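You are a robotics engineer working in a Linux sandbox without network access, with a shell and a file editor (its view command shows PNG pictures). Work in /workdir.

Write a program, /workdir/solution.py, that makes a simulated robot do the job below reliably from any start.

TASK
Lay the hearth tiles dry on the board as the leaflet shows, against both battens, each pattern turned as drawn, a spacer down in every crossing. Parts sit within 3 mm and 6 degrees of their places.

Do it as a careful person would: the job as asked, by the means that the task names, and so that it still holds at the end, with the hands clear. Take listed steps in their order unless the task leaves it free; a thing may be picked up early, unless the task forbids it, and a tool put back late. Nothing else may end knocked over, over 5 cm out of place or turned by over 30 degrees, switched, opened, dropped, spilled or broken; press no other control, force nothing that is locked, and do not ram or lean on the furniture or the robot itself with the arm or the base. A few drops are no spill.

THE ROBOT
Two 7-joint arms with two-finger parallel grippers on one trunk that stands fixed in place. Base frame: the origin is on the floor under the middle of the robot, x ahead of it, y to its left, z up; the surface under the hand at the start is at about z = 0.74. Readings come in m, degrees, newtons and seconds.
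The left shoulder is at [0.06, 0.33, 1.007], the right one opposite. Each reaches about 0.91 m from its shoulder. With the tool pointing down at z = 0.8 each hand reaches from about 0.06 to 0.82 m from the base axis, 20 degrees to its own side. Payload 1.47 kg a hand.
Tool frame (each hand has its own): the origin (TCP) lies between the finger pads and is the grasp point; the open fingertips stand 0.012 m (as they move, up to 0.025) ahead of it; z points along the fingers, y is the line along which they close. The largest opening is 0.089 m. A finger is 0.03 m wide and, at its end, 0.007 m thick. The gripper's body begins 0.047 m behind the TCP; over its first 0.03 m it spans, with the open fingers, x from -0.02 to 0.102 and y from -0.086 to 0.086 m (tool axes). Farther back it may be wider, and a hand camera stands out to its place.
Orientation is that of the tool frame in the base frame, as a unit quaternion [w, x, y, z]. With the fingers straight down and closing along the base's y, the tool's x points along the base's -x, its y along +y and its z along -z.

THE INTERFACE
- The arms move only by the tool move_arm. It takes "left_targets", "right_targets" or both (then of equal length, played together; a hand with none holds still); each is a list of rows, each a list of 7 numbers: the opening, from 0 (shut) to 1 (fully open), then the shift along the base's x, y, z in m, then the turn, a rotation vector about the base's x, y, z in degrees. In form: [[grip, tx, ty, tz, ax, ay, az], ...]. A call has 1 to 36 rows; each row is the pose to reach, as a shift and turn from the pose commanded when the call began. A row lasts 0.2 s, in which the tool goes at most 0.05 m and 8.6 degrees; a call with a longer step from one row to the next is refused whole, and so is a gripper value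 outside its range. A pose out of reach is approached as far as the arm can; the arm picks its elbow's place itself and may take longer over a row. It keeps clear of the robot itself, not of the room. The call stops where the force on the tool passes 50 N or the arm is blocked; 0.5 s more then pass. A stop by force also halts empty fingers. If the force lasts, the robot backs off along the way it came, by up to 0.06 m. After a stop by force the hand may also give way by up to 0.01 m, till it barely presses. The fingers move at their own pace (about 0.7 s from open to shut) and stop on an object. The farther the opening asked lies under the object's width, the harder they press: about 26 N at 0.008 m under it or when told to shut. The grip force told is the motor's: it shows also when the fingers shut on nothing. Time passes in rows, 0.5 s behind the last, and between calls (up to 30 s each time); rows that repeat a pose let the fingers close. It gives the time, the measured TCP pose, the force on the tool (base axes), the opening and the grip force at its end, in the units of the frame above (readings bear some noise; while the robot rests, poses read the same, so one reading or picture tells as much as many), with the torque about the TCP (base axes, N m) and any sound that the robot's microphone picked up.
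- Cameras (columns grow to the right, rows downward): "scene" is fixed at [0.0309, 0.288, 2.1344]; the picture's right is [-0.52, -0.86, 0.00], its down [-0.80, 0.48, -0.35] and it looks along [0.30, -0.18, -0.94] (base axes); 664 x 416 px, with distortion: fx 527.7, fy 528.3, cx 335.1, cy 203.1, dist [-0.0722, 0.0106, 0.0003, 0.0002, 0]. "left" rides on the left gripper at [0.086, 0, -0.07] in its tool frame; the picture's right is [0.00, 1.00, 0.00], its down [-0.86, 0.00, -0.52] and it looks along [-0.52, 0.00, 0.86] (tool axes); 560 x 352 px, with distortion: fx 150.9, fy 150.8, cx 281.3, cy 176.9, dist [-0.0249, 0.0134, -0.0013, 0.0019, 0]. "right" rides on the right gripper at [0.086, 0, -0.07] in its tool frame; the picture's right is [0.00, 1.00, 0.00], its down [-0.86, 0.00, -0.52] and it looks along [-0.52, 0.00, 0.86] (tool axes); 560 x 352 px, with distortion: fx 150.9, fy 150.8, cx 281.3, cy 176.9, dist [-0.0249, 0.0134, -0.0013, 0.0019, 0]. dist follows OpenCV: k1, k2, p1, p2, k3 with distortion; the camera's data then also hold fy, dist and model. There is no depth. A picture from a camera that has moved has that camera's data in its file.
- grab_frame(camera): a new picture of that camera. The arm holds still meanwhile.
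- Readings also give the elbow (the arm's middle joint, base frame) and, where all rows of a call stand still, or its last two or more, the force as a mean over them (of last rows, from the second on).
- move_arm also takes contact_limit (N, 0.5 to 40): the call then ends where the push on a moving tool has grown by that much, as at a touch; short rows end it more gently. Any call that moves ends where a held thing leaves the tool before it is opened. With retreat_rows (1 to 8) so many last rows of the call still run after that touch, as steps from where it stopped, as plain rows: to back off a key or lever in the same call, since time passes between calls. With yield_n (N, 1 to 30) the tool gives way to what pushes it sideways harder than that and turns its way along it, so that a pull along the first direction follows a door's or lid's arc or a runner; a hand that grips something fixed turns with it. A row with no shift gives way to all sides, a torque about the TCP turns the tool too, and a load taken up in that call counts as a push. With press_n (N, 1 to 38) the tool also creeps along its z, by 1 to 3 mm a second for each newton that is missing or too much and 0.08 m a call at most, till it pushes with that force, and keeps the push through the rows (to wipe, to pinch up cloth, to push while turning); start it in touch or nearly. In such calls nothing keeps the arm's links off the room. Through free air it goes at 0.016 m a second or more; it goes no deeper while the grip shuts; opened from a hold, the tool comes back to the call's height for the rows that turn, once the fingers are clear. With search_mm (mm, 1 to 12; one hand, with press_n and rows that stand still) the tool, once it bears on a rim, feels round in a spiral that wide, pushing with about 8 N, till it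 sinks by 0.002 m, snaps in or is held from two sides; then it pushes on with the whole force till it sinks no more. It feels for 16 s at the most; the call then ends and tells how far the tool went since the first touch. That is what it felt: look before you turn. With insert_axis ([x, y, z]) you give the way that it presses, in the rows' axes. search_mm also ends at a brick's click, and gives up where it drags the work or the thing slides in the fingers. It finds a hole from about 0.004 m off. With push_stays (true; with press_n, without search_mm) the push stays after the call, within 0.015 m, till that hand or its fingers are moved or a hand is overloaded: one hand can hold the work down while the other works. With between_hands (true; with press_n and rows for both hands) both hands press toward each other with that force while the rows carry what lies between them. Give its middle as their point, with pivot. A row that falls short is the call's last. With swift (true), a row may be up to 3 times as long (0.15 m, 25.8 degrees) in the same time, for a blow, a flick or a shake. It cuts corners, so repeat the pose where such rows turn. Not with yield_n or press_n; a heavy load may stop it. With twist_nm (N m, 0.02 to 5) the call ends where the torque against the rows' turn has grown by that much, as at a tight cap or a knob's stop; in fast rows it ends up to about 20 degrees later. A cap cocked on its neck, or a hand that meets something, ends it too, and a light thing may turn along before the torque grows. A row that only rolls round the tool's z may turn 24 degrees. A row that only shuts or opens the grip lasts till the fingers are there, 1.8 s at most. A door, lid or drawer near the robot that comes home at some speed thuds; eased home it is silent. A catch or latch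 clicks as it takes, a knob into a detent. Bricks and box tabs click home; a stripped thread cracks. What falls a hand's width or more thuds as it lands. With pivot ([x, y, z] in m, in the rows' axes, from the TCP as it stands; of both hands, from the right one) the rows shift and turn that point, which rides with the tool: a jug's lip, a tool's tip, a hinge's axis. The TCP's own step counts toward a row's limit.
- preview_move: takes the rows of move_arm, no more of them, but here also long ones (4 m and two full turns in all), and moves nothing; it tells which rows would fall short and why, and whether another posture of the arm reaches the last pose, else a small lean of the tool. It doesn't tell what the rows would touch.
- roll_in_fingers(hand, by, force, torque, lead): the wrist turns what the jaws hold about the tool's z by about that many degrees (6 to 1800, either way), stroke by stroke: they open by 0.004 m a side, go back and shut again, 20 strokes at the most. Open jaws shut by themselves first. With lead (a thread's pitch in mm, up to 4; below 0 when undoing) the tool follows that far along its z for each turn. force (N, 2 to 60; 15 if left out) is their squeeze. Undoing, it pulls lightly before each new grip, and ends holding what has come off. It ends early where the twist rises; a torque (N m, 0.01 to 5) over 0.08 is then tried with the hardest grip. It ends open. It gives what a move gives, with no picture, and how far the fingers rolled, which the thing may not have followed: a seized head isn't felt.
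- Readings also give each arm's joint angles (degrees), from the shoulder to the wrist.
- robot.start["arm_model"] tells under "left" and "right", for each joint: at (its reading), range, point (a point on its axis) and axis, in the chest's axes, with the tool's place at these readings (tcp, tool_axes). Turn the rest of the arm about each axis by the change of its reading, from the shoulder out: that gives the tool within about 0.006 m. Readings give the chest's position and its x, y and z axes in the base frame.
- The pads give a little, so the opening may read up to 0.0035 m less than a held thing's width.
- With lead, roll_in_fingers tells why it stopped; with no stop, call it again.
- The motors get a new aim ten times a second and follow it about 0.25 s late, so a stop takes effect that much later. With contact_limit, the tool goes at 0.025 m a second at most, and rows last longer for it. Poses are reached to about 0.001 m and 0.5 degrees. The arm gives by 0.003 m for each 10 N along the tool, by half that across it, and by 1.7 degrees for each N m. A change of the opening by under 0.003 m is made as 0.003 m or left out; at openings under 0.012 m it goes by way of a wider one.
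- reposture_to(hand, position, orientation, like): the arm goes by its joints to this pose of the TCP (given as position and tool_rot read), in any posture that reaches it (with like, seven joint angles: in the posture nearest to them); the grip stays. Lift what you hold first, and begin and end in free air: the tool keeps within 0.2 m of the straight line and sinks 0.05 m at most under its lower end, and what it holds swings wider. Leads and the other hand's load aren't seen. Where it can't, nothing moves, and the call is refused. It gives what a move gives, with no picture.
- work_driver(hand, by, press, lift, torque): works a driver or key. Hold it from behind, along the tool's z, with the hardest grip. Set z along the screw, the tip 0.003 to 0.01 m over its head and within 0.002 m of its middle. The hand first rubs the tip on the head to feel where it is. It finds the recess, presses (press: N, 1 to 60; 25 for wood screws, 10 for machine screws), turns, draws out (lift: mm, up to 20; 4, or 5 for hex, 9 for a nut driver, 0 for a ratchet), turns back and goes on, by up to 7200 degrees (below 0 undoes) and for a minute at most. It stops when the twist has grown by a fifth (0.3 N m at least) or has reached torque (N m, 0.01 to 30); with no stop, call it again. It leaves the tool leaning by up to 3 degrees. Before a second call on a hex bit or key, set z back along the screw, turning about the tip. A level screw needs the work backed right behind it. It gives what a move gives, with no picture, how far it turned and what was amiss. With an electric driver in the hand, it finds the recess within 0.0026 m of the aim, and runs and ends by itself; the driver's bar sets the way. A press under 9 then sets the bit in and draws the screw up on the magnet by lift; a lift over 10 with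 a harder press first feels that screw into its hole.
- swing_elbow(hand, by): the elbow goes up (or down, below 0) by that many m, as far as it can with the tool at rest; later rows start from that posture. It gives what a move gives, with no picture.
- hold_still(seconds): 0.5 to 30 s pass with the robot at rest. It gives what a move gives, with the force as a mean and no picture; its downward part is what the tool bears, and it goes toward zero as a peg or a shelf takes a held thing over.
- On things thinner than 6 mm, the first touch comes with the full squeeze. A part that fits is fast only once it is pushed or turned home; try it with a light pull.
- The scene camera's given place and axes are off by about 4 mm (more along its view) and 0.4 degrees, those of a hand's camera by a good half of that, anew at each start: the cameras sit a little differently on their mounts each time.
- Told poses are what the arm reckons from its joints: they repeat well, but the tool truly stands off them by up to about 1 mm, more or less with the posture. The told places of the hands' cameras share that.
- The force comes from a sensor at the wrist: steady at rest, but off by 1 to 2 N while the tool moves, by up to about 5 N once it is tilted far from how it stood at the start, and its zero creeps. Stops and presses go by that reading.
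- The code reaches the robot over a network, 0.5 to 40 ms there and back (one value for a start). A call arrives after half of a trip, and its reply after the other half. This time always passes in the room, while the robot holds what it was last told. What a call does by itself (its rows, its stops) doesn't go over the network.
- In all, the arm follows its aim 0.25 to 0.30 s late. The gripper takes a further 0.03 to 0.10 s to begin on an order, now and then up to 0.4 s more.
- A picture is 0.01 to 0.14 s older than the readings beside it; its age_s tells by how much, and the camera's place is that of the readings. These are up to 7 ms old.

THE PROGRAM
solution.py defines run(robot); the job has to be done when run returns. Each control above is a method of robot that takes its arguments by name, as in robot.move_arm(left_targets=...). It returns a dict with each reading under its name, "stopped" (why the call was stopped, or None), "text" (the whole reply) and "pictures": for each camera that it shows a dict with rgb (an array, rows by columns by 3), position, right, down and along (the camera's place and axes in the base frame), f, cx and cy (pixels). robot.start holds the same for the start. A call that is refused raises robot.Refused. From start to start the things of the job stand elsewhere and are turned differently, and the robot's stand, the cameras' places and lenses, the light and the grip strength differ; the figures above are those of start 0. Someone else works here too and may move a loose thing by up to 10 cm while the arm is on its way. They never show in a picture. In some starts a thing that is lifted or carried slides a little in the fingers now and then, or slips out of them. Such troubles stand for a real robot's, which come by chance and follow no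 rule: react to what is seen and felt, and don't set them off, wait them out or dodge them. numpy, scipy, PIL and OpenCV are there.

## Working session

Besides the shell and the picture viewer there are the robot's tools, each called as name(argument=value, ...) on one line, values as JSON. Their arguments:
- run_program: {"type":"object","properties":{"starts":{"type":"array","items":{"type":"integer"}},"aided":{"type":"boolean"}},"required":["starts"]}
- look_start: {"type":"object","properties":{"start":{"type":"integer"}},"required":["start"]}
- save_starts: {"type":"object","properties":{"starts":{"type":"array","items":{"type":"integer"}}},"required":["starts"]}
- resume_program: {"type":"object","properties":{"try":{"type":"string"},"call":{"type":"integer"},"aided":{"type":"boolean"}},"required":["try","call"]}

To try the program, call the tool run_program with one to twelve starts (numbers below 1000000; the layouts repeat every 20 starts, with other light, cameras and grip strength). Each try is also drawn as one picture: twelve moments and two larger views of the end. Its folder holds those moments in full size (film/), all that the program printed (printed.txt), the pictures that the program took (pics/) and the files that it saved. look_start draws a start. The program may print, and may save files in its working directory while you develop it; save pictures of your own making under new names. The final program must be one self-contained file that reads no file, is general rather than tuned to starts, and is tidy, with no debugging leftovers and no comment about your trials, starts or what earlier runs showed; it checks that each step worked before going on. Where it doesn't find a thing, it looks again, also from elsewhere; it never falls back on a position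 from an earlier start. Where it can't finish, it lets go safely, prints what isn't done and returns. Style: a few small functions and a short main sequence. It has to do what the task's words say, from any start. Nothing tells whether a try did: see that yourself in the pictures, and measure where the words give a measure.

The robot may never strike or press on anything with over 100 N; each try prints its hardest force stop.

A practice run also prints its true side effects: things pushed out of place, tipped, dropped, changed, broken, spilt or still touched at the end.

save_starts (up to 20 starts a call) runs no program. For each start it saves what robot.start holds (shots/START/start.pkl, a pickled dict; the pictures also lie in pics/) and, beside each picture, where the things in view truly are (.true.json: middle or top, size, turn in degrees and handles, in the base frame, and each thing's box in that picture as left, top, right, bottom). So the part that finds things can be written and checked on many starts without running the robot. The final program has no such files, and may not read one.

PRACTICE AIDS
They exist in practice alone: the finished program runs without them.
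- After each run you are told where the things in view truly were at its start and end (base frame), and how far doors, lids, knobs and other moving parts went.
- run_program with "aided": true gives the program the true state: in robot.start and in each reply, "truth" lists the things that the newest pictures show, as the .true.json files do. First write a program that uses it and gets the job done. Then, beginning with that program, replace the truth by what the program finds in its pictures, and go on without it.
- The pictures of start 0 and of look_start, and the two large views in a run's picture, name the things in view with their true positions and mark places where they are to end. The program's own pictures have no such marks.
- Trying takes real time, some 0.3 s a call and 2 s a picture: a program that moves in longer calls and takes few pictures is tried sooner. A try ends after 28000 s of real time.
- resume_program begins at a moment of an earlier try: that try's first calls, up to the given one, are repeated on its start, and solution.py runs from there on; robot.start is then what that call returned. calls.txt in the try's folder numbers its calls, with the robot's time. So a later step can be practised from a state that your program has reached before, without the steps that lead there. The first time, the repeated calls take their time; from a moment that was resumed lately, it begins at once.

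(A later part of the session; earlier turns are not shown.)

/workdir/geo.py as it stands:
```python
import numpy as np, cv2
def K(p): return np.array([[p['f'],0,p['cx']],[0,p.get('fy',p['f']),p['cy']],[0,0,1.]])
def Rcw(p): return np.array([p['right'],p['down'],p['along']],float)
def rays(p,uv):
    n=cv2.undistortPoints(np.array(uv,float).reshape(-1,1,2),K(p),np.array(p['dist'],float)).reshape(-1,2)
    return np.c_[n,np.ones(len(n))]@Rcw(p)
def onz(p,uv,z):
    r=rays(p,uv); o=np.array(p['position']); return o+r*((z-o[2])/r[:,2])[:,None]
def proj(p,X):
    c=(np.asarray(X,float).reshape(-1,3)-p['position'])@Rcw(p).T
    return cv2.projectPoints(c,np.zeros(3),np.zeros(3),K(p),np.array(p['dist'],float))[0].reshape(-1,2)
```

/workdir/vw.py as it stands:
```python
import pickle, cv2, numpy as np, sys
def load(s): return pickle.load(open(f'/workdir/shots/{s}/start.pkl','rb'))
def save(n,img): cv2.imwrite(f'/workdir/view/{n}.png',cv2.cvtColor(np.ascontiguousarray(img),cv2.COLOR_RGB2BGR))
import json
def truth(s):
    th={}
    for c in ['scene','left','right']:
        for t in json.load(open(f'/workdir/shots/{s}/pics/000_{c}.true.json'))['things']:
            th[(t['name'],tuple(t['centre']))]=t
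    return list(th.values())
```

run_program(starts=[0,16], aided=true)

```text
start 0: the program ran to its end; ended at 79 s after 68 calls; force stops 0; side effects: none; picture: runs/007_start0/film.png
truly, at the start (base frame, m): tile layout board middle [0.478, 0.046, 0.75], turned -90.0 degrees; black and red corner tile middle [0.523, 0.35, 0.745], turned -25.0 degrees; plain red tile middle [0.355, 0.251, 0.745], turned 1.0 degrees; plain red tile middle [0.357, -0.262, 0.745], turned 128.0 degrees; black and red corner tile middle [0.358, -0.132, 0.745], turned -82.0 degrees; beige star tile middle [0.586, -0.25, 0.745], turned -114.0 degrees; blue half rosette tile middle [0.566, 0.249, 0.745], turned -100.0 degrees; blue half rosette tile middle [0.458, -0.148, 0.745], turned -5.0 degrees; beige star tile middle [0.376, 0.376, 0.745], turned -93.0 degrees; black and red corner tile middle [0.446, 0.252, 0.745], turned -88.0 degrees; plain red tile middle [0.67, 0.333, 0.745], turned -31.0 degrees; plain red tile middle [0.482, -0.274, 0.745], turned -117.0 degrees; black and red corner tile middle [0.56, -0.167, 0.745], turned -2.0 degrees; green tile spacer middle [0.257, 0.23, 0.753], turned -125.0 degrees; green tile spacer middle [0.245, 0.181, 0.753], turned 20.0 degrees; green tile spacer middle [0.294, 0.109, 0.753], turned 68.0 degrees
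truly, at the end (base frame, m): tile layout board middle [0.478, 0.046, 0.75], turned -90.0 degrees; black and red corner tile middle [0.523, 0.35, 0.745], turned -25.0 degrees; plain red tile middle [0.355, 0.251, 0.745], turned 1.0 degrees; plain red tile middle [0.357, -0.262, 0.745], turned 128.0 degrees; black and red corner tile middle [0.358, -0.132, 0.745], turned -82.0 degrees; beige star tile middle [0.586, -0.25, 0.745], turned -114.0 degrees; blue half rosette tile middle [0.566, 0.249, 0.745], turned -100.0 degrees; blue half rosette tile middle [0.458, -0.148, 0.745], turned -5.0 degrees; beige star tile middle [0.376, 0.376, 0.745], turned -93.0 degrees; black and red corner tile middle [0.446, 0.252, 0.745], turned -88.0 degrees; plain red tile middle [0.67, 0.333, 0.745], turned -31.0 degrees; plain red tile middle [0.482, -0.274, 0.745], turned -117.0 degrees; black and red corner tile middle [0.56, -0.167, 0.745], turned -2.0 degrees; green tile spacer middle [0.257, 0.23, 0.753], turned -125.0 degrees; green tile spacer middle [0.245, 0.181, 0.753], turned 20.0 degrees; green tile spacer middle [0.294, 0.109, 0.753], turned 68.0 degrees

start 16: the program ran to its end; ended at 81 s after 66 calls; force stops 0; side effects: none; picture: runs/007_start16/film.png
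truly, at the start (base frame, m): tile layout board middle [0.635, 0.052, 0.75], turned -91.0 degrees; black and red corner tile middle [0.587, 0.414, 0.745], turned -73.0 degrees; plain red tile middle [0.524, 0.236, 0.745], turned 0.0 degrees; plain red tile middle [0.534, -0.254, 0.745], turned -51.0 degrees; black and red corner tile middle [0.54, -0.168, 0.745], turned 4.0 degrees; beige star tile middle [0.742, -0.222, 0.745], turned 173.0 degrees; blue half rosette tile middle [0.725, 0.269, 0.745], turned 117.0 degrees; blue half rosette tile middle [0.621, -0.146, 0.745], turned -2.0 degrees; beige star tile middle [0.497, 0.324, 0.745], turned 122.0 degrees; black and red corner tile middle [0.611, 0.255, 0.745], turned -131.0 degrees; plain red tile middle [0.717, 0.408, 0.745], turned -63.0 degrees; plain red tile middle [0.618, -0.237, 0.745], turned -76.0 degrees; black and red corner tile middle [0.721, -0.123, 0.745], turned -3.0 degrees; green tile spacer middle [0.391, 0.101, 0.753], turned 57.0 degrees; green tile spacer middle [0.4, 0.057, 0.753], turned -98.0 degrees; green tile spacer middle [0.466, 0.041, 0.753], turned -78.0 degrees
truly, at the end (base frame, m): tile layout board middle [0.635, 0.052, 0.75], turned -91.0 degrees; black and red corner tile middle [0.587, 0.414, 0.745], turned -73.0 degrees; plain red tile middle [0.524, 0.236, 0.745], turned 0.0 degrees; plain red tile middle [0.534, -0.254, 0.745], turned -51.0 degrees; black and red corner tile middle [0.54, -0.168, 0.745], turned 4.0 degrees; beige star tile middle [0.742, -0.222, 0.745], turned 173.0 degrees; blue half rosette tile middle [0.725, 0.269, 0.745], turned 117.0 degrees; blue half rosette tile middle [0.621, -0.146, 0.745], turned -2.0 degrees; beige star tile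 middle [0.497, 0.324, 0.745], turned 122.0 degrees; black and red corner tile middle [0.611, 0.255, 0.745], turned -131.0 degrees; plain red tile middle [0.717, 0.408, 0.745], turned -63.0 degrees; plain red tile middle [0.618, -0.237, 0.745], turned -76.0 degrees; black and red corner tile middle [0.721, -0.123, 0.745], turned -3.0 degrees; green tile spacer middle [0.391, 0.101, 0.753], turned 57.0 degrees; green tile spacer middle [0.4, 0.057, 0.753], turned -98.0 degrees; green tile spacer middle [0.466, 0.041, 0.753], turned -78.0 degrees
```

```bash
cd /workdir; ls runs; cat runs/00[78]*/printed.txt
```

```text
002_start10
003_start10
004_start10
005_start10
006_start1
007_start0
007_start16
```

```bash
cd /workdir; cat >> vw.py <<'E'
import glob, os
def runpics(d):
    out=[]
    for f in sorted(glob.glob(f'{d}/pics/*.png'),key=lambda f:int(os.path.basename(f).split('_')[0])):
        if os.path.basename(f).startswith('000'): continue
        p=json.load(open(f[:-4]+'.json')); p['rgb']=cv2.cvtColor(cv2.imread(f),cv2.COLOR_BGR2RGB); p['file']=f; p['cam']=f[:-4].split('_')[-1]
        for k in ('position','right','down','along','dist'): p[k]=np.array(p[k],float)
        out.append(p)
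    return out
def dataset(s):
    d=[x for x in sorted(glob.glob(f'/workdir/runs/*_start{s}')) if os.path.exists(x+'/log.json')][0]
    L=json.load(open(d+'/log.json')); P=runpics(d)
    for p,(h,l) in zip(P,L['log']): p['label']=l
    return P,L['truth']
def grid(ims,n):
    ims=list(ims)
    while len(ims)%n: ims.append(ims[0]*0)
    return np.vstack([np.hstack(ims[i:i+n]) for i in range(0,len(ims),n)])
E
python3 - <<'E'
from vw import *; from geo import *
P,T=dataset(16)
S=[p for p in P if p['label']=='survey']
x,y=np.meshgrid(np.arange(0.95,0.15,-0.002),np.arange(0.62,-0.55,-0.002),indexing='ij')
X=np.stack([x,y,x*0+0.751],-1)
out=[]
for p in S:
    uv=proj(p,X).reshape(*x.shape,2).astype('f4'); uv[((X-p['position'])@p['along'])<0.02]=-1
    out.append(cv2.remap(p['rgb'],uv[...,0],uv[...,1],cv2.INTER_LINEAR))
save('a',np.vstack([grid(out,3)[:,:1680],grid([p['rgb'] for p in P if p['label']=='leaflet']+[p['rgb'] for p in P if p['label']=='cal'][:5],3)]))
E
```

```text
(no output)
```

View /workdir/view/a.png

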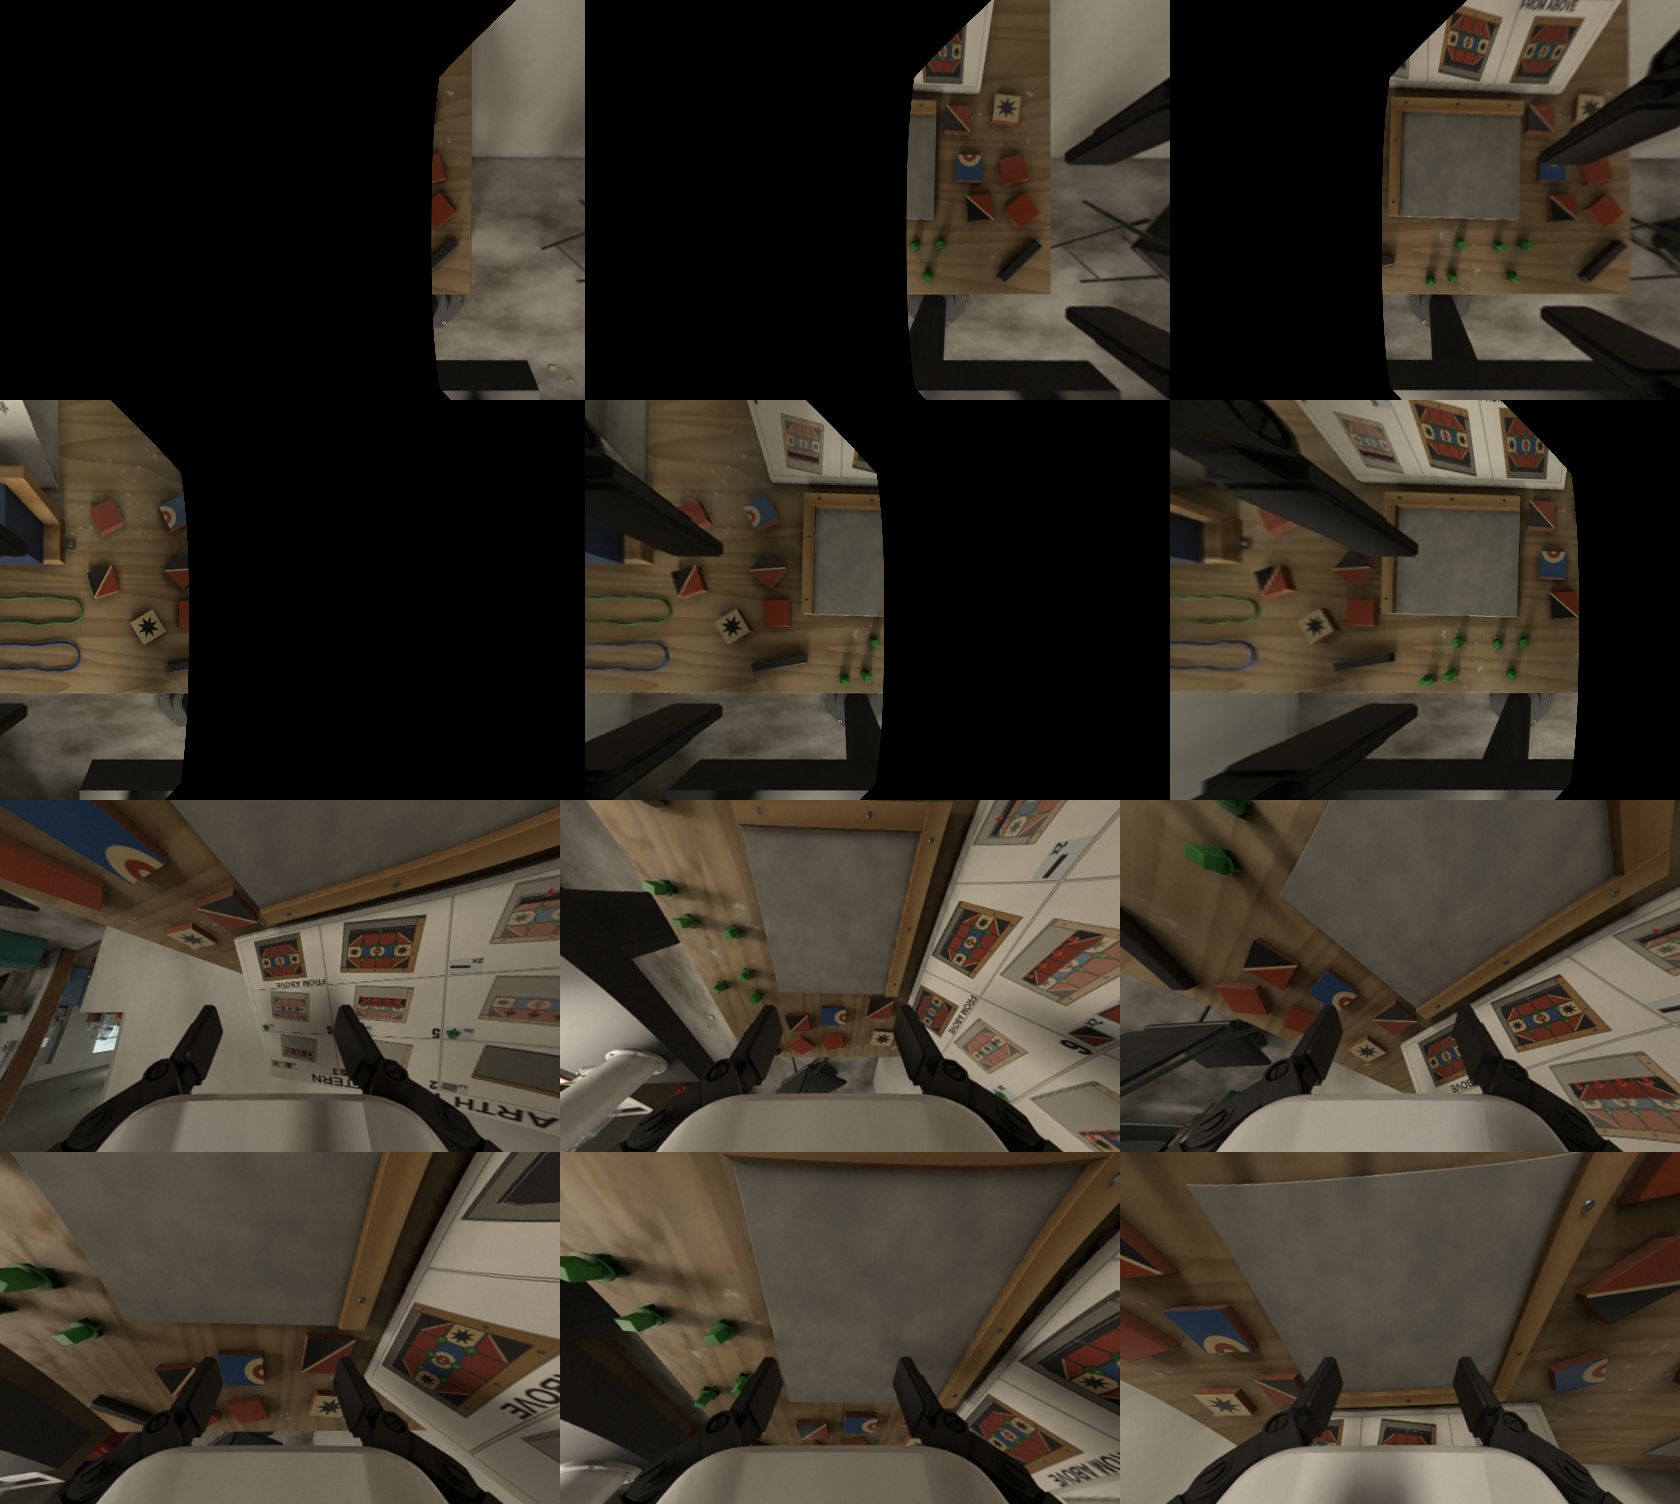

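run_program(starts=[1,2,3,4,5,6,7,8,9,10,17,19], aided=true)

```text
start 1: the program ran to its end; ended at 82 s after 68 calls; force stops 0; side effects: none; picture: runs/008_start1/film.png
truly, at the start (base frame, m): tile layout board middle [0.525, -0.019, 0.75], turned -91.0 degrees; black and red corner tile middle [0.491, 0.275, 0.745], turned -88.0 degrees; plain red tile middle [0.406, 0.194, 0.745], turned -5.0 degrees; plain red tile middle [0.42, -0.285, 0.745], turned -89.0 degrees; black and red corner tile middle [0.343, -0.221, 0.745], turned 59.0 degrees; beige star tile middle [0.636, -0.304, 0.745], turned -47.0 degrees; blue half rosette tile middle [0.723, 0.154, 0.745], turned 57.0 degrees; blue half rosette tile middle [0.463, -0.215, 0.745], turned -1.0 degrees; beige star tile middle [0.326, 0.215, 0.745], turned -72.0 degrees; black and red corner tile middle [0.558, 0.169, 0.745], turned -69.0 degrees; plain red tile middle [0.708, 0.236, 0.745], turned 180.0 degrees; plain red tile middle [0.552, -0.272, 0.745], turned 88.0 degrees; black and red corner tile middle [0.575, -0.197, 0.745], turned -5.0 degrees; green tile spacer middle [0.317, 0.071, 0.753], turned 22.0 degrees; green tile spacer middle [0.325, 0.119, 0.753], turned -160.0 degrees; green tile spacer middle [0.371, 0.061, 0.753], turned -100.0 degrees
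truly, at the end (base frame, m): tile layout board middle [0.525, -0.019, 0.75], turned -91.0 degrees; black and red corner tile middle [0.491, 0.275, 0.745], turned -88.0 degrees; plain red tile middle [0.406, 0.194, 0.745], turned -5.0 degrees; plain red tile middle [0.42, -0.285, 0.745], turned -89.0 degrees; black and red corner tile middle [0.343, -0.221, 0.745], turned 59.0 degrees; beige star tile middle [0.636, -0.304, 0.745], turned -47.0 degrees; blue half rosette tile middle [0.723, 0.154, 0.745], turned 57.0 degrees; blue half rosette tile middle [0.463, -0.215, 0.745], turned -1.0 degrees; beige star tile middle [0.326, 0.215, 0.745], turned -72.0 degrees; black and red corner tile middle [0.558, 0.169, 0.745], turned -69.0 degrees; plain red tile middle [0.708, 0.236, 0.745], turned 180.0 degrees; plain red tile middle [0.552, -0.272, 0.745], turned 88.0 degrees; black and red corner tile middle [0.575, -0.197, 0.745], turned -5.0 degrees; green tile spacer middle [0.317, 0.071, 0.753], turned 22.0 degrees; green tile spacer middle [0.325, 0.119, 0.753], turned -160.0 degrees; green tile spacer middle [0.371, 0.061, 0.753], turned -100.0 degrees

start 2: the program ran to its end; ended at 82 s after 68 calls; force stops 0; side effects: none; picture: runs/008_start2/film.png
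truly, at the start (base frame, m): tile layout board middle [0.533, -0.02, 0.75], turned -87.0 degrees; black and red corner tile middle [0.554, 0.26, 0.745], turned -106.0 degrees; plain red tile middle [0.373, 0.176, 0.745], turned -153.0 degrees; plain red tile middle [0.43, -0.3, 0.745], turned -79.0 degrees; black and red corner tile middle [0.334, -0.194, 0.745], turned 34.0 degrees; beige star tile middle [0.707, -0.192, 0.745], turned 16.0 degrees; blue half rosette tile middle [0.639, 0.197, 0.745], turned -62.0 degrees; blue half rosette tile middle [0.476, -0.212, 0.745], turned 1.0 degrees; beige star tile middle [0.319, 0.256, 0.745], turned -90.0 degrees; black and red corner tile middle [0.469, 0.192, 0.745], turned -74.0 degrees; plain red tile middle [0.654, 0.313, 0.745], turned 176.0 degrees; plain red tile middle [0.532, -0.293, 0.745], turned -58.0 degrees; black and red corner tile middle [0.618, -0.243, 0.745], turned -7.0 degrees; green tile spacer middle [0.303, 0.191, 0.753], turned 59.0 degrees; green tile spacer middle [0.367, 0.068, 0.753], turned 54.0 degrees; green tile spacer middle [0.309, 0.093, 0.753], turned 150.0 degrees
truly, at the end (base frame, m): tile layout board middle [0.533, -0.02, 0.75], turned -87.0 degrees; black and red corner tile middle [0.554, 0.26, 0.745], turned -106.0 degrees; plain red tile middle [0.373, 0.176, 0.745], turned -153.0 degrees; plain red tile middle [0.43, -0.3, 0.745], turned -79.0 degrees; black and red corner tile middle [0.334, -0.194, 0.745], turned 34.0 degrees; beige star tile middle [0.707, -0.192, 0.745], turned 16.0 degrees; blue half rosette tile middle [0.639, 0.197, 0.745], turned -62.0 degrees; blue half rosette tile middle [0.476, -0.212, 0.745], turned 1.0 degrees; beige star tile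 middle [0.319, 0.256, 0.745], turned -90.0 degrees; black and red corner tile middle [0.469, 0.192, 0.745], turned -74.0 degrees; plain red tile middle [0.654, 0.313, 0.745], turned 176.0 degrees; plain red tile middle [0.532, -0.293, 0.745], turned -58.0 degrees; black and red corner tile middle [0.618, -0.243, 0.745], turned -7.0 degrees; green tile spacer middle [0.303, 0.191, 0.753], turned 59.0 degrees; green tile spacer middle [0.367, 0.068, 0.753], turned 54.0 degrees; green tile spacer middle [0.309, 0.093, 0.753], turned 150.0 degrees

start 3: the program ran to its end; ended at 82 s after 68 calls; force stops 0; side effects: none; picture: runs/008_start3/film.png
truly, at the start (base frame, m): tile layout board middle [0.439, -0.071, 0.75], turned -87.0 degrees; black and red corner tile middle [0.45, 0.28, 0.745], turned 66.0 degrees; plain red tile middle [0.35, 0.113, 0.745], turned -95.0 degrees; plain red tile middle [0.334, -0.346, 0.745], turned -161.0 degrees; black and red corner tile middle [0.352, -0.256, 0.745], turned 171.0 degrees; beige star tile middle [0.661, -0.25, 0.745], turned -3.0 degrees; blue half rosette tile middle [0.537, 0.176, 0.745], turned -106.0 degrees; blue half rosette tile middle [0.429, -0.277, 0.745], turned 0.0 degrees; beige star tile middle [0.359, 0.236, 0.745], turned -138.0 degrees; black and red corner tile middle [0.447, 0.163, 0.745], turned -85.0 degrees; plain red tile middle [0.552, 0.27, 0.745], turned 118.0 degrees; plain red tile middle [0.513, -0.33, 0.745], turned -170.0 degrees; black and red corner tile middle [0.588, -0.266, 0.745], turned -7.0 degrees; green tile spacer middle [0.26, 0.091, 0.753], turned -144.0 degrees; green tile spacer middle [0.248, 0.044, 0.753], turned 171.0 degrees; green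 tile spacer middle [0.257, -0.01, 0.753], turned -30.0 degrees
truly, at the end (base frame, m): tile layout board middle [0.439, -0.071, 0.75], turned -87.0 degrees; black and red corner tile middle [0.476, 0.234, 0.745], turned 65.0 degrees; plain red tile middle [0.35, 0.113, 0.745], turned -95.0 degrees; plain red tile middle [0.334, -0.346, 0.745], turned -161.0 degrees; black and red corner tile middle [0.352, -0.256, 0.745], turned 171.0 degrees; beige star tile middle [0.661, -0.25, 0.745], turned -3.0 degrees; blue half rosette tile middle [0.537, 0.176, 0.745], turned -106.0 degrees; blue half rosette tile middle [0.429, -0.277, 0.745], turned 0.0 degrees; beige star tile middle [0.359, 0.236, 0.745], turned -138.0 degrees; black and red corner tile middle [0.447, 0.163, 0.745], turned -85.0 degrees; plain red tile middle [0.552, 0.27, 0.745], turned 118.0 degrees; plain red tile middle [0.513, -0.33, 0.745], turned -170.0 degrees; black and red corner tile middle [0.588, -0.266, 0.745], turned -7.0 degrees; green tile spacer middle [0.26, 0.091, 0.753], turned -144.0 degrees; green tile spacer middle [0.248, 0.044, 0.753], turned 171.0 degrees; green tile spacer middle [0.257, -0.01, 0.753], turned -30.0 degrees

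start 4: the program ran to its end; ended at 87 s after 68 calls; force stops 0; side effects: none; picture: runs/008_start4/film.png
truly, at the start (base frame, m): tile layout board middle [0.585, -0.06, 0.75], turned -86.0 degrees; black and red corner tile middle [0.551, 0.265, 0.745], turned -23.0 degrees; plain red tile middle [0.465, 0.173, 0.745], turned -4.0 degrees; plain red tile middle [0.483, -0.334, 0.745], turned -113.0 degrees; black and red corner tile middle [0.467, -0.246, 0.745], turned -2.0 degrees; beige star tile middle [0.794, -0.383, 0.745], turned 20.0 degrees; blue half rosette tile middle [0.65, 0.155, 0.745], turned -115.0 degrees; blue half rosette tile middle [0.573, -0.293, 0.745], turned -5.0 degrees; beige star tile middle [0.453, 0.286, 0.745], turned 179.0 degrees; black and red corner tile middle [0.545, 0.157, 0.745], turned -82.0 degrees; plain red tile middle [0.661, 0.317, 0.745], turned -70.0 degrees; plain red tile middle [0.684, -0.356, 0.745], turned 144.0 degrees; black and red corner tile middle [0.685, -0.259, 0.745], turned -6.0 degrees; green tile spacer middle [0.427, 0.099, 0.753], turned -80.0 degrees; green tile spacer middle [0.355, 0.03, 0.753], turned 42.0 degrees; green tile spacer middle [0.35, -0.024, 0.753], turned -93.0 degrees
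truly, at the end (base frame, m): tile layout board middle [0.585, -0.06, 0.75], turned -86.0 degrees; black and red corner tile middle [0.594, 0.225, 0.745], turned -25.0 degrees; plain red tile middle [0.465, 0.173, 0.745], turned -4.0 degrees; plain red tile middle [0.483, -0.334, 0.745], turned -113.0 degrees; black and red corner tile middle [0.467, -0.246, 0.745], turned -2.0 degrees; beige star tile middle [0.794, -0.383, 0.745], turned 20.0 degrees; blue half rosette tile middle [0.65, 0.155, 0.745], turned -115.0 degrees; blue half rosette tile middle [0.573, -0.293, 0.745], turned -5.0 degrees; beige star tile middle [0.453, 0.286, 0.745], turned 179.0 degrees; black and red corner tile middle [0.545, 0.157, 0.745], turned -82.0 degrees; plain red tile middle [0.661, 0.317, 0.745], turned -70.0 degrees; plain red tile middle [0.684, -0.356, 0.745], turned 144.0 degrees; black and red corner tile middle [0.685, -0.259, 0.745], turned -6.0 degrees; green tile spacer middle [0.427, 0.099, 0.753], turned -80.0 degrees; green tile spacer middle [0.355, 0.03, 0.753], turned 42.0 degrees; green tile spacer middle [0.35, -0.024, 0.753], turned -93.0 degrees

start 5: the program ran to its end; ended at 84 s after 68 calls; force stops 0; side effects: none; picture: runs/008_start5/film.png
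truly, at the start (base frame, m): tile layout board middle [0.486, -0.124, 0.75], turned -89.0 degrees; black and red corner tile middle [0.501, 0.237, 0.745], turned -178.0 degrees; plain red tile middle [0.324, 0.033, 0.745], turned -2.0 degrees; plain red tile middle [0.385, -0.38, 0.745], turned 70.0 degrees; black and red corner tile middle [0.372, -0.3, 0.745], turned 2.0 degrees; beige star tile middle [0.567, -0.402, 0.745], turned 19.0 degrees; blue half rosette tile middle [0.59, 0.064, 0.745], turned 43.0 degrees; blue half rosette tile middle [0.47, -0.302, 0.745], turned -2.0 degrees; beige star tile middle [0.378, 0.193, 0.745], turned -63.0 degrees; black and red corner tile middle [0.478, 0.132, 0.745], turned 62.0 degrees; plain red tile middle [0.71, 0.124, 0.745], turned -1.0 degrees; plain red tile middle [0.474, -0.406, 0.745], turned 29.0 degrees; black and red corner tile middle [0.582, -0.315, 0.745], turned -97.0 degrees; green tile spacer middle [0.336, -0.062, 0.753], turned -99.0 degrees; green tile spacer middle [0.269, -0.125, 0.753], turned -116.0 degrees; green tile spacer middle [0.254, 0.037, 0.753], turned 5.0 degrees
truly, at the end (base frame, m): tile layout board middle [0.486, -0.124, 0.75], turned -89.0 degrees; black and red corner tile middle [0.501, 0.237, 0.745], turned -178.0 degrees; plain red tile middle [0.324, 0.033, 0.745], turned -2.0 degrees; plain red tile middle [0.385, -0.38, 0.745], turned 70.0 degrees; black and red corner tile middle [0.372, -0.3, 0.745], turned 2.0 degrees; beige star tile middle [0.567, -0.402, 0.745], turned 19.0 degrees; blue half rosette tile middle [0.59, 0.064, 0.745], turned 43.0 degrees; blue half rosette tile middle [0.47, -0.302, 0.745], turned -2.0 degrees; beige star tile middle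 [0.378, 0.193, 0.745], turned -63.0 degrees; black and red corner tile middle [0.478, 0.132, 0.745], turned 62.0 degrees; plain red tile middle [0.71, 0.124, 0.745], turned -1.0 degrees; plain red tile middle [0.474, -0.406, 0.745], turned 29.0 degrees; black and red corner tile middle [0.582, -0.315, 0.745], turned -97.0 degrees; green tile spacer middle [0.336, -0.062, 0.753], turned -99.0 degrees; green tile spacer middle [0.269, -0.125, 0.753], turned -116.0 degrees; green tile spacer middle [0.254, 0.037, 0.753], turned 5.0 degrees

start 6: the program ran to its end; ended at 82 s after 68 calls; force stops 0; side effects: none; picture: runs/008_start6/film.png
truly, at the start (base frame, m): tile layout board middle [0.481, 0.037, 0.75], turned -95.0 degrees; black and red corner tile middle [0.493, 0.328, 0.745], turned 85.0 degrees; plain red tile middle [0.38, 0.293, 0.745], turned -95.0 degrees; plain red tile middle [0.352, -0.249, 0.745], turned -116.0 degrees; black and red corner tile middle [0.318, -0.158, 0.745], turned -154.0 degrees; beige star tile middle [0.597, -0.247, 0.745], turned -179.0 degrees; blue half rosette tile middle [0.538, 0.226, 0.745], turned -86.0 degrees; blue half rosette tile middle [0.43, -0.155, 0.745], turned 5.0 degrees; beige star tile middle [0.356, 0.393, 0.745], turned -5.0 degrees; black and red corner tile middle [0.467, 0.249, 0.745], turned -94.0 degrees; plain red tile middle [0.625, 0.255, 0.745], turned 114.0 degrees; plain red tile middle [0.505, -0.255, 0.745], turned -96.0 degrees; black and red corner tile middle [0.535, -0.172, 0.745], turned 4.0 degrees; green tile spacer middle [0.245, 0.181, 0.753], turned -79.0 degrees; green tile spacer middle [0.291, 0.157, 0.753], turned -6.0 degrees; green tile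 spacer middle [0.32, 0.071, 0.753], turned -18.0 degrees
truly, at the end (base frame, m): tile layout board middle [0.481, 0.037, 0.75], turned -95.0 degrees; black and red corner tile middle [0.577, 0.331, 0.745], turned 84.0 degrees; plain red tile middle [0.38, 0.293, 0.745], turned -95.0 degrees; plain red tile middle [0.352, -0.249, 0.745], turned -116.0 degrees; black and red corner tile middle [0.318, -0.158, 0.745], turned -154.0 degrees; beige star tile middle [0.597, -0.247, 0.745], turned -179.0 degrees; blue half rosette tile middle [0.538, 0.226, 0.745], turned -86.0 degrees; blue half rosette tile middle [0.43, -0.155, 0.745], turned 5.0 degrees; beige star tile middle [0.356, 0.393, 0.745], turned -5.0 degrees; black and red corner tile middle [0.467, 0.249, 0.745], turned -94.0 degrees; plain red tile middle [0.625, 0.255, 0.745], turned 114.0 degrees; plain red tile middle [0.505, -0.255, 0.745], turned -96.0 degrees; black and red corner tile middle [0.535, -0.172, 0.745], turned 4.0 degrees; green tile spacer middle [0.291, 0.157, 0.753], turned -6.0 degrees; green tile spacer middle [0.32, 0.071, 0.753], turned -18.0 degrees; green tile spacer middle [0.284, 0.001, 0.753], turned -105.0 degrees

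start 7: the program ran to its end; ended at 82 s after 68 calls; force stops 0; side effects: none; picture: runs/008_start7/film.png
truly, at the start (base frame, m): tile layout board middle [0.549, -0.113, 0.75], turned -91.0 degrees; black and red corner tile middle [0.525, 0.246, 0.745], turned 40.0 degrees; plain red tile middle [0.407, 0.085, 0.745], turned -13.0 degrees; plain red tile middle [0.468, -0.397, 0.745], turned -107.0 degrees; black and red corner tile middle [0.406, -0.315, 0.745], turned 0.0 degrees; beige star tile middle [0.635, -0.413, 0.745], turned -25.0 degrees; blue half rosette tile middle [0.636, 0.08, 0.745], turned 145.0 degrees; blue half rosette tile middle [0.505, -0.299, 0.745], turned 43.0 degrees; beige star tile middle [0.423, 0.183, 0.745], turned -40.0 degrees; black and red corner tile middle [0.556, 0.132, 0.745], turned -90.0 degrees; plain red tile middle [0.665, 0.234, 0.745], turned -18.0 degrees; plain red tile middle [0.55, -0.422, 0.745], turned 73.0 degrees; black and red corner tile middle [0.601, -0.3, 0.745], turned -63.0 degrees; green tile spacer middle [0.39, -0.054, 0.753], turned -112.0 degrees; green tile spacer middle [0.335, -0.004, 0.753], turned -70.0 degrees; green tile spacer middle [0.305, -0.078, 0.753], turned -93.0 degrees
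truly, at the end (base frame, m): tile layout board middle [0.549, -0.113, 0.75], turned -91.0 degrees; black and red corner tile middle [0.525, 0.246, 0.745], turned 40.0 degrees; plain red tile middle [0.407, 0.085, 0.745], turned -13.0 degrees; plain red tile middle [0.468, -0.397, 0.745], turned -107.0 degrees; black and red corner tile middle [0.406, -0.315, 0.745], turned 0.0 degrees; beige star tile middle [0.635, -0.413, 0.745], turned -25.0 degrees; blue half rosette tile middle [0.636, 0.08, 0.745], turned 145.0 degrees; blue half rosette tile middle [0.505, -0.299, 0.745], turned 43.0 degrees; beige star tile middle [0.423, 0.183, 0.745], turned -40.0 degrees; black and red corner tile middle [0.556, 0.132, 0.745], turned -90.0 degrees; plain red tile middle [0.665, 0.234, 0.745], turned -18.0 degrees; plain red tile middle [0.55, -0.422, 0.745], turned 73.0 degrees; black and red corner tile middle [0.601, -0.3, 0.745], turned -63.0 degrees; green tile spacer middle [0.39, -0.054, 0.753], turned -112.0 degrees; green tile spacer middle [0.335, -0.004, 0.753], turned -70.0 degrees; green tile spacer middle [0.305, -0.078, 0.753], turned -93.0 degrees

start 8: the program ran to its end; ended at 79 s after 66 calls; force stops 0; side effects: none; picture: runs/008_start8/film.png
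truly, at the start (base frame, m): tile layout board middle [0.615, 0.09, 0.75], turned -90.0 degrees; black and red corner tile middle [0.587, 0.434, 0.745], turned -157.0 degrees; plain red tile middle [0.502, 0.267, 0.745], turned 174.0 degrees; plain red tile middle [0.505, -0.197, 0.745], turned 11.0 degrees; black and red corner tile middle [0.497, -0.096, 0.745], turned -5.0 degrees; beige star tile middle [0.687, -0.207, 0.745], turned -25.0 degrees; blue half rosette tile middle [0.726, 0.298, 0.745], turned -105.0 degrees; blue half rosette tile middle [0.596, -0.086, 0.745], turned -167.0 degrees; beige star tile middle [0.445, 0.446, 0.745], turned 163.0 degrees; black and red corner tile middle [0.606, 0.298, 0.745], turned -61.0 degrees; plain red tile middle [0.764, 0.46, 0.745], turned 76.0 degrees; plain red tile middle [0.584, -0.176, 0.745], turned -4.0 degrees; black and red corner tile middle [0.697, -0.094, 0.745], turned -7.0 degrees; green tile spacer middle [0.402, 0.271, 0.753], turned -67.0 degrees; green tile spacer middle [0.47, 0.129, 0.753], turned -81.0 degrees; green tile spacer middle [0.446, 0.228, 0.753], turned 87.0 degrees
truly, at the end (base frame, m): tile layout board middle [0.615, 0.09, 0.75], turned -90.0 degrees; black and red corner tile middle [0.587, 0.434, 0.745], turned -157.0 degrees; plain red tile middle [0.502, 0.267, 0.745], turned 174.0 degrees; plain red tile middle [0.505, -0.197, 0.745], turned 11.0 degrees; black and red corner tile middle [0.497, -0.096, 0.745], turned -5.0 degrees; beige star tile middle [0.687, -0.207, 0.745], turned -25.0 degrees; blue half rosette tile middle [0.726, 0.298, 0.745], turned -105.0 degrees; blue half rosette tile middle [0.596, -0.086, 0.745], turned -167.0 degrees; beige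 star tile middle [0.445, 0.446, 0.745], turned 163.0 degrees; black and red corner tile middle [0.606, 0.298, 0.745], turned -61.0 degrees; plain red tile middle [0.764, 0.46, 0.745], turned 76.0 degrees; plain red tile middle [0.584, -0.176, 0.745], turned -4.0 degrees; black and red corner tile middle [0.697, -0.094, 0.745], turned -7.0 degrees; green tile spacer middle [0.402, 0.271, 0.753], turned -67.0 degrees; green tile spacer middle [0.47, 0.129, 0.753], turned -81.0 degrees; green tile spacer middle [0.446, 0.228, 0.753], turned 87.0 degrees

start 9: the program ran to its end; ended at 81 s after 68 calls; force stops 0; side effects: none; picture: runs/008_start9/film.png
truly, at the start (base frame, m): tile layout board middle [0.464, 0.09, 0.75], turned -86.0 degrees; black and red corner tile middle [0.484, 0.352, 0.745], turned -88.0 degrees; plain red tile middle [0.34, 0.304, 0.745], turned -32.0 degrees; plain red tile middle [0.383, -0.185, 0.745], turned 3.0 degrees; black and red corner tile middle [0.363, -0.094, 0.745], turned -79.0 degrees; beige star tile middle [0.606, -0.186, 0.745], turned 27.0 degrees; blue half rosette tile middle [0.584, 0.302, 0.745], turned -88.0 degrees; blue half rosette tile middle [0.481, -0.105, 0.745], turned -88.0 degrees; beige star tile middle [0.374, 0.44, 0.745], turned 25.0 degrees; black and red corner tile middle [0.44, 0.275, 0.745], turned -90.0 degrees; plain red tile middle [0.71, 0.346, 0.745], turned -12.0 degrees; plain red tile middle [0.513, -0.187, 0.745], turned -112.0 degrees; black and red corner tile middle [0.594, -0.096, 0.745], turned -4.0 degrees; green tile spacer middle [0.308, 0.206, 0.753], turned 4.0 degrees; green tile spacer middle [0.265, 0.198, 0.753], turned -89.0 degrees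; green tile spacer middle [0.282, 0.028, 0.753], turned -147.0 degrees
truly, at the end (base frame, m): tile layout board middle [0.464, 0.09, 0.75], turned -86.0 degrees; black and red corner tile middle [0.484, 0.352, 0.745], turned -88.0 degrees; plain red tile middle [0.34, 0.304, 0.745], turned -32.0 degrees; plain red tile middle [0.383, -0.185, 0.745], turned 3.0 degrees; black and red corner tile middle [0.363, -0.094, 0.745], turned -79.0 degrees; beige star tile middle [0.606, -0.186, 0.745], turned 27.0 degrees; blue half rosette tile middle [0.584, 0.302, 0.745], turned -88.0 degrees; blue half rosette tile middle [0.481, -0.105, 0.745], turned -88.0 degrees; beige star tile middle [0.374, 0.44, 0.745], turned 25.0 degrees; black and red corner tile middle [0.44, 0.275, 0.745], turned -90.0 degrees; plain red tile middle [0.71, 0.346, 0.745], turned -12.0 degrees; plain red tile middle [0.513, -0.187, 0.745], turned -112.0 degrees; black and red corner tile middle [0.594, -0.096, 0.745], turned -4.0 degrees; green tile spacer middle [0.308, 0.206, 0.753], turned 4.0 degrees; green tile spacer middle [0.265, 0.198, 0.753], turned -89.0 degrees; green tile spacer middle [0.282, 0.028, 0.753], turned -147.0 degrees

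start 10: the program ran to its end; ended at 79 s after 68 calls; force stops 0; side effects: none; picture: runs/008_start10/film.png
truly, at the start (base frame, m): tile layout board middle [0.463, -0.055, 0.75], turned 5.0 degrees; black and red corner tile middle [0.46, 0.215, 0.745], turned -88.0 degrees; plain red tile middle [0.314, 0.175, 0.745], turned -13.0 degrees; plain red tile middle [0.276, -0.293, 0.745], turned -122.0 degrees; black and red corner tile middle [0.373, -0.257, 0.745], turned 20.0 degrees; beige star tile middle [0.623, -0.33, 0.745], turned 81.0 degrees; blue half rosette tile middle [0.585, 0.157, 0.745], turned -97.0 degrees; blue half rosette tile middle [0.478, -0.228, 0.745], turned 0.0 degrees; beige star tile middle [0.356, 0.266, 0.745], turned -88.0 degrees; black and red corner tile middle [0.48, 0.131, 0.745], turned -15.0 degrees; plain red tile middle [0.607, 0.265, 0.745], turned 108.0 degrees; plain red tile middle [0.455, -0.374, 0.745], turned 3.0 degrees; black and red corner tile middle [0.577, -0.233, 0.745], turned -2.0 degrees; green tile spacer middle [0.396, 0.167, 0.753], turned 173.0 degrees; green tile spacer middle [0.269, 0.056, 0.753], turned -179.0 degrees; green tile spacer middle [0.277, 0.007, 0.753], turned 94.0 degrees
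truly, at the end (base frame, m): tile layout board middle [0.463, -0.055, 0.75], turned 5.0 degrees; black and red corner tile middle [0.46, 0.215, 0.745], turned -88.0 degrees; plain red tile middle [0.314, 0.175, 0.745], turned -13.0 degrees; plain red tile middle [0.276, -0.293, 0.745], turned -122.0 degrees; black and red corner tile middle [0.373, -0.257, 0.745], turned 20.0 degrees; beige star tile middle [0.623, -0.33, 0.745], turned 81.0 degrees; blue half rosette tile middle [0.585, 0.157, 0.745], turned -97.0 degrees; blue half rosette tile middle [0.478, -0.228, 0.745], turned 0.0 degrees; beige star tile middle [0.356, 0.266, 0.745], turned -88.0 degrees; black and red corner tile middle [0.48, 0.131, 0.745], turned -15.0 degrees; plain red tile middle [0.607, 0.265, 0.745], turned 108.0 degrees; plain red tile middle [0.455, -0.374, 0.745], turned 3.0 degrees; black and red corner tile middle [0.577, -0.233, 0.745], turned -2.0 degrees; green tile spacer middle [0.396, 0.167, 0.753], turned 173.0 degrees; green tile spacer middle [0.269, 0.056, 0.753], turned -179.0 degrees; green tile spacer middle [0.277, 0.007, 0.753], turned 94.0 degrees

start 17: the program ran to its end; ended at 86 s after 68 calls; force stops 0; side effects: none; picture: runs/008_start17/film.png
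truly, at the start (base frame, m): tile layout board middle [0.602, -0.008, 0.75], turned -94.0 degrees; black and red corner tile middle [0.624, 0.326, 0.745], turned 179.0 degrees; plain red tile middle [0.49, 0.195, 0.745], turned -140.0 degrees; plain red tile middle [0.474, -0.306, 0.745], turned 132.0 degrees; black and red corner tile middle [0.463, -0.209, 0.745], turned -2.0 degrees; beige star tile middle [0.811, -0.296, 0.745], turned -53.0 degrees; blue half rosette tile middle [0.687, 0.194, 0.745], turned 12.0 degrees; blue half rosette tile middle [0.573, -0.209, 0.745], turned 13.0 degrees; beige star tile middle [0.497, 0.286, 0.745], turned -79.0 degrees; black and red corner tile middle [0.577, 0.22, 0.745], turned -90.0 degrees; plain red tile middle [0.747, 0.348, 0.745], turned -93.0 degrees; plain red tile middle [0.701, -0.289, 0.745], turned -90.0 degrees; black and red corner tile middle [0.677, -0.212, 0.745], turned -15.0 degrees; green tile spacer middle [0.399, 0.187, 0.753], turned -44.0 degrees; green tile spacer middle [0.432, 0.088, 0.753], turned -111.0 degrees; green tile spacer middle [0.438, 0.038, 0.753], turned 73.0 degrees
truly, at the end (base frame, m): tile layout board middle [0.602, -0.008, 0.75], turned -94.0 degrees; black and red corner tile middle [0.624, 0.326, 0.745], turned 179.0 degrees; plain red tile middle [0.49, 0.195, 0.745], turned -140.0 degrees; plain red tile middle [0.474, -0.306, 0.745], turned 132.0 degrees; black and red corner tile middle [0.463, -0.209, 0.745], turned -2.0 degrees; beige star tile middle [0.811, -0.296, 0.745], turned -53.0 degrees; blue half rosette tile middle [0.687, 0.194, 0.745], turned 12.0 degrees; blue half rosette tile middle [0.573, -0.209, 0.745], turned 13.0 degrees; beige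 star tile middle [0.497, 0.286, 0.745], turned -79.0 degrees; black and red corner tile middle [0.577, 0.22, 0.745], turned -90.0 degrees; plain red tile middle [0.747, 0.348, 0.745], turned -93.0 degrees; plain red tile middle [0.701, -0.289, 0.745], turned -90.0 degrees; black and red corner tile middle [0.677, -0.212, 0.745], turned -15.0 degrees; green tile spacer middle [0.432, 0.088, 0.753], turned -111.0 degrees; green tile spacer middle [0.438, 0.038, 0.753], turned 73.0 degrees; green tile spacer middle [0.382, 0.047, 0.753], turned 72.0 degrees

start 19: the program ran to its end; ended at 79 s after 68 calls; force stops 0; side effects: none; picture: runs/008_start19/film.png
truly, at the start (base frame, m): tile layout board middle [0.465, 0.09, 0.75], turned -90.0 degrees; black and red corner tile middle [0.488, 0.408, 0.745], turned -15.0 degrees; plain red tile middle [0.381, 0.32, 0.745], turned 127.0 degrees; plain red tile middle [0.413, -0.213, 0.745], turned 26.0 degrees; black and red corner tile middle [0.37, -0.119, 0.745], turned 1.0 degrees; beige star tile middle [0.657, -0.196, 0.745], turned 110.0 degrees; blue half rosette tile middle [0.584, 0.273, 0.745], turned -79.0 degrees; blue half rosette tile middle [0.462, -0.12, 0.745], turned -3.0 degrees; beige star tile middle [0.393, 0.412, 0.745], turned 134.0 degrees; black and red corner tile middle [0.467, 0.284, 0.745], turned -82.0 degrees; plain red tile middle [0.59, 0.356, 0.745], turned -61.0 degrees; plain red tile middle [0.56, -0.195, 0.745], turned 138.0 degrees; black and red corner tile middle [0.578, -0.096, 0.745], turned 7.0 degrees; green tile spacer middle [0.289, 0.246, 0.753], turned -58.0 degrees; green tile spacer middle [0.309, 0.19, 0.753], turned -81.0 degrees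; green tile spacer middle [0.301, 0.054, 0.753], turned -33.0 degrees
truly, at the end (base frame, m): tile layout board middle [0.495, 0.089, 0.75], turned -90.0 degrees; black and red corner tile middle [0.488, 0.408, 0.745], turned -15.0 degrees; plain red tile middle [0.381, 0.32, 0.745], turned 127.0 degrees; plain red tile middle [0.413, -0.213, 0.745], turned 26.0 degrees; black and red corner tile middle [0.37, -0.119, 0.745], turned 1.0 degrees; beige star tile middle [0.657, -0.196, 0.745], turned 110.0 degrees; blue half rosette tile middle [0.584, 0.273, 0.745], turned -79.0 degrees; blue half rosette tile middle [0.462, -0.12, 0.745], turned -3.0 degrees; beige star tile middle [0.393, 0.412, 0.745], turned 134.0 degrees; black and red corner tile middle [0.467, 0.284, 0.745], turned -82.0 degrees; plain red tile middle [0.59, 0.356, 0.745], turned -61.0 degrees; plain red tile middle [0.56, -0.195, 0.745], turned 138.0 degrees; black and red corner tile middle [0.578, -0.096, 0.745], turned 7.0 degrees; green tile spacer middle [0.289, 0.246, 0.753], turned -58.0 degrees; green tile spacer middle [0.309, 0.19, 0.753], turned -81.0 degrees; green tile spacer middle [0.301, 0.054, 0.753], turned -33.0 degrees
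```

```bash
cd /workdir; cat runs/008*/printed.txt
```

```text
(no output)
```

```bash
cd /workdir
cat > mos.py <<'E'
from vw import *; from geo import *
STARTS=[0,1,2,3,4,5,6,7,8,9,10,16,17,19]
def mosaic(S,res=0.002):
    x,y=np.meshgrid(np.arange(0.90,0.18,-res),np.arange(0.58,-0.52,-res),indexing='ij')
    X=np.stack([x,y,x*0+0.751],-1); best=np.zeros(x.shape); out=np.zeros((*x.shape,3),'f4')
    for p in S:
        uv=proj(p,X).reshape(*x.shape,2).astype('f4'); d=X-p['position']
        ok=((d@p['along'])>0.05)&(uv[...,0]>1)&(uv[...,0]<558)&(uv[...,1]>1)&(uv[...,1]<186+np.maximum(0,abs(uv[...,0]-281)-85)*.8)
        w=ok/np.linalg.norm(d,axis=-1)**12
        out+=w[...,None]*cv2.remap(p['rgb'],uv[...,0],uv[...,1],cv2.INTER_LINEAR); best+=w
    return (out/np.maximum(best,1e-9)[...,None]).astype('u1')
if __name__=='__main__':
    M=[];Lf=[]
    for s in STARTS:
        P,T=dataset(s)
        M.append(cv2.putText(mosaic([p for p in P if p['label']=='survey'],0.0024),str(s),(5,25),0,1,(255,0,255),2))
        Lf.append([p for p in P if p['label']=='leaflet'][0]['rgb'][60:240,150:410][::-1,::-1])
    save('a',grid(M,4)); save('b',grid(Lf,5))
E
python3 mos.py
```

```text
(no output)
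```

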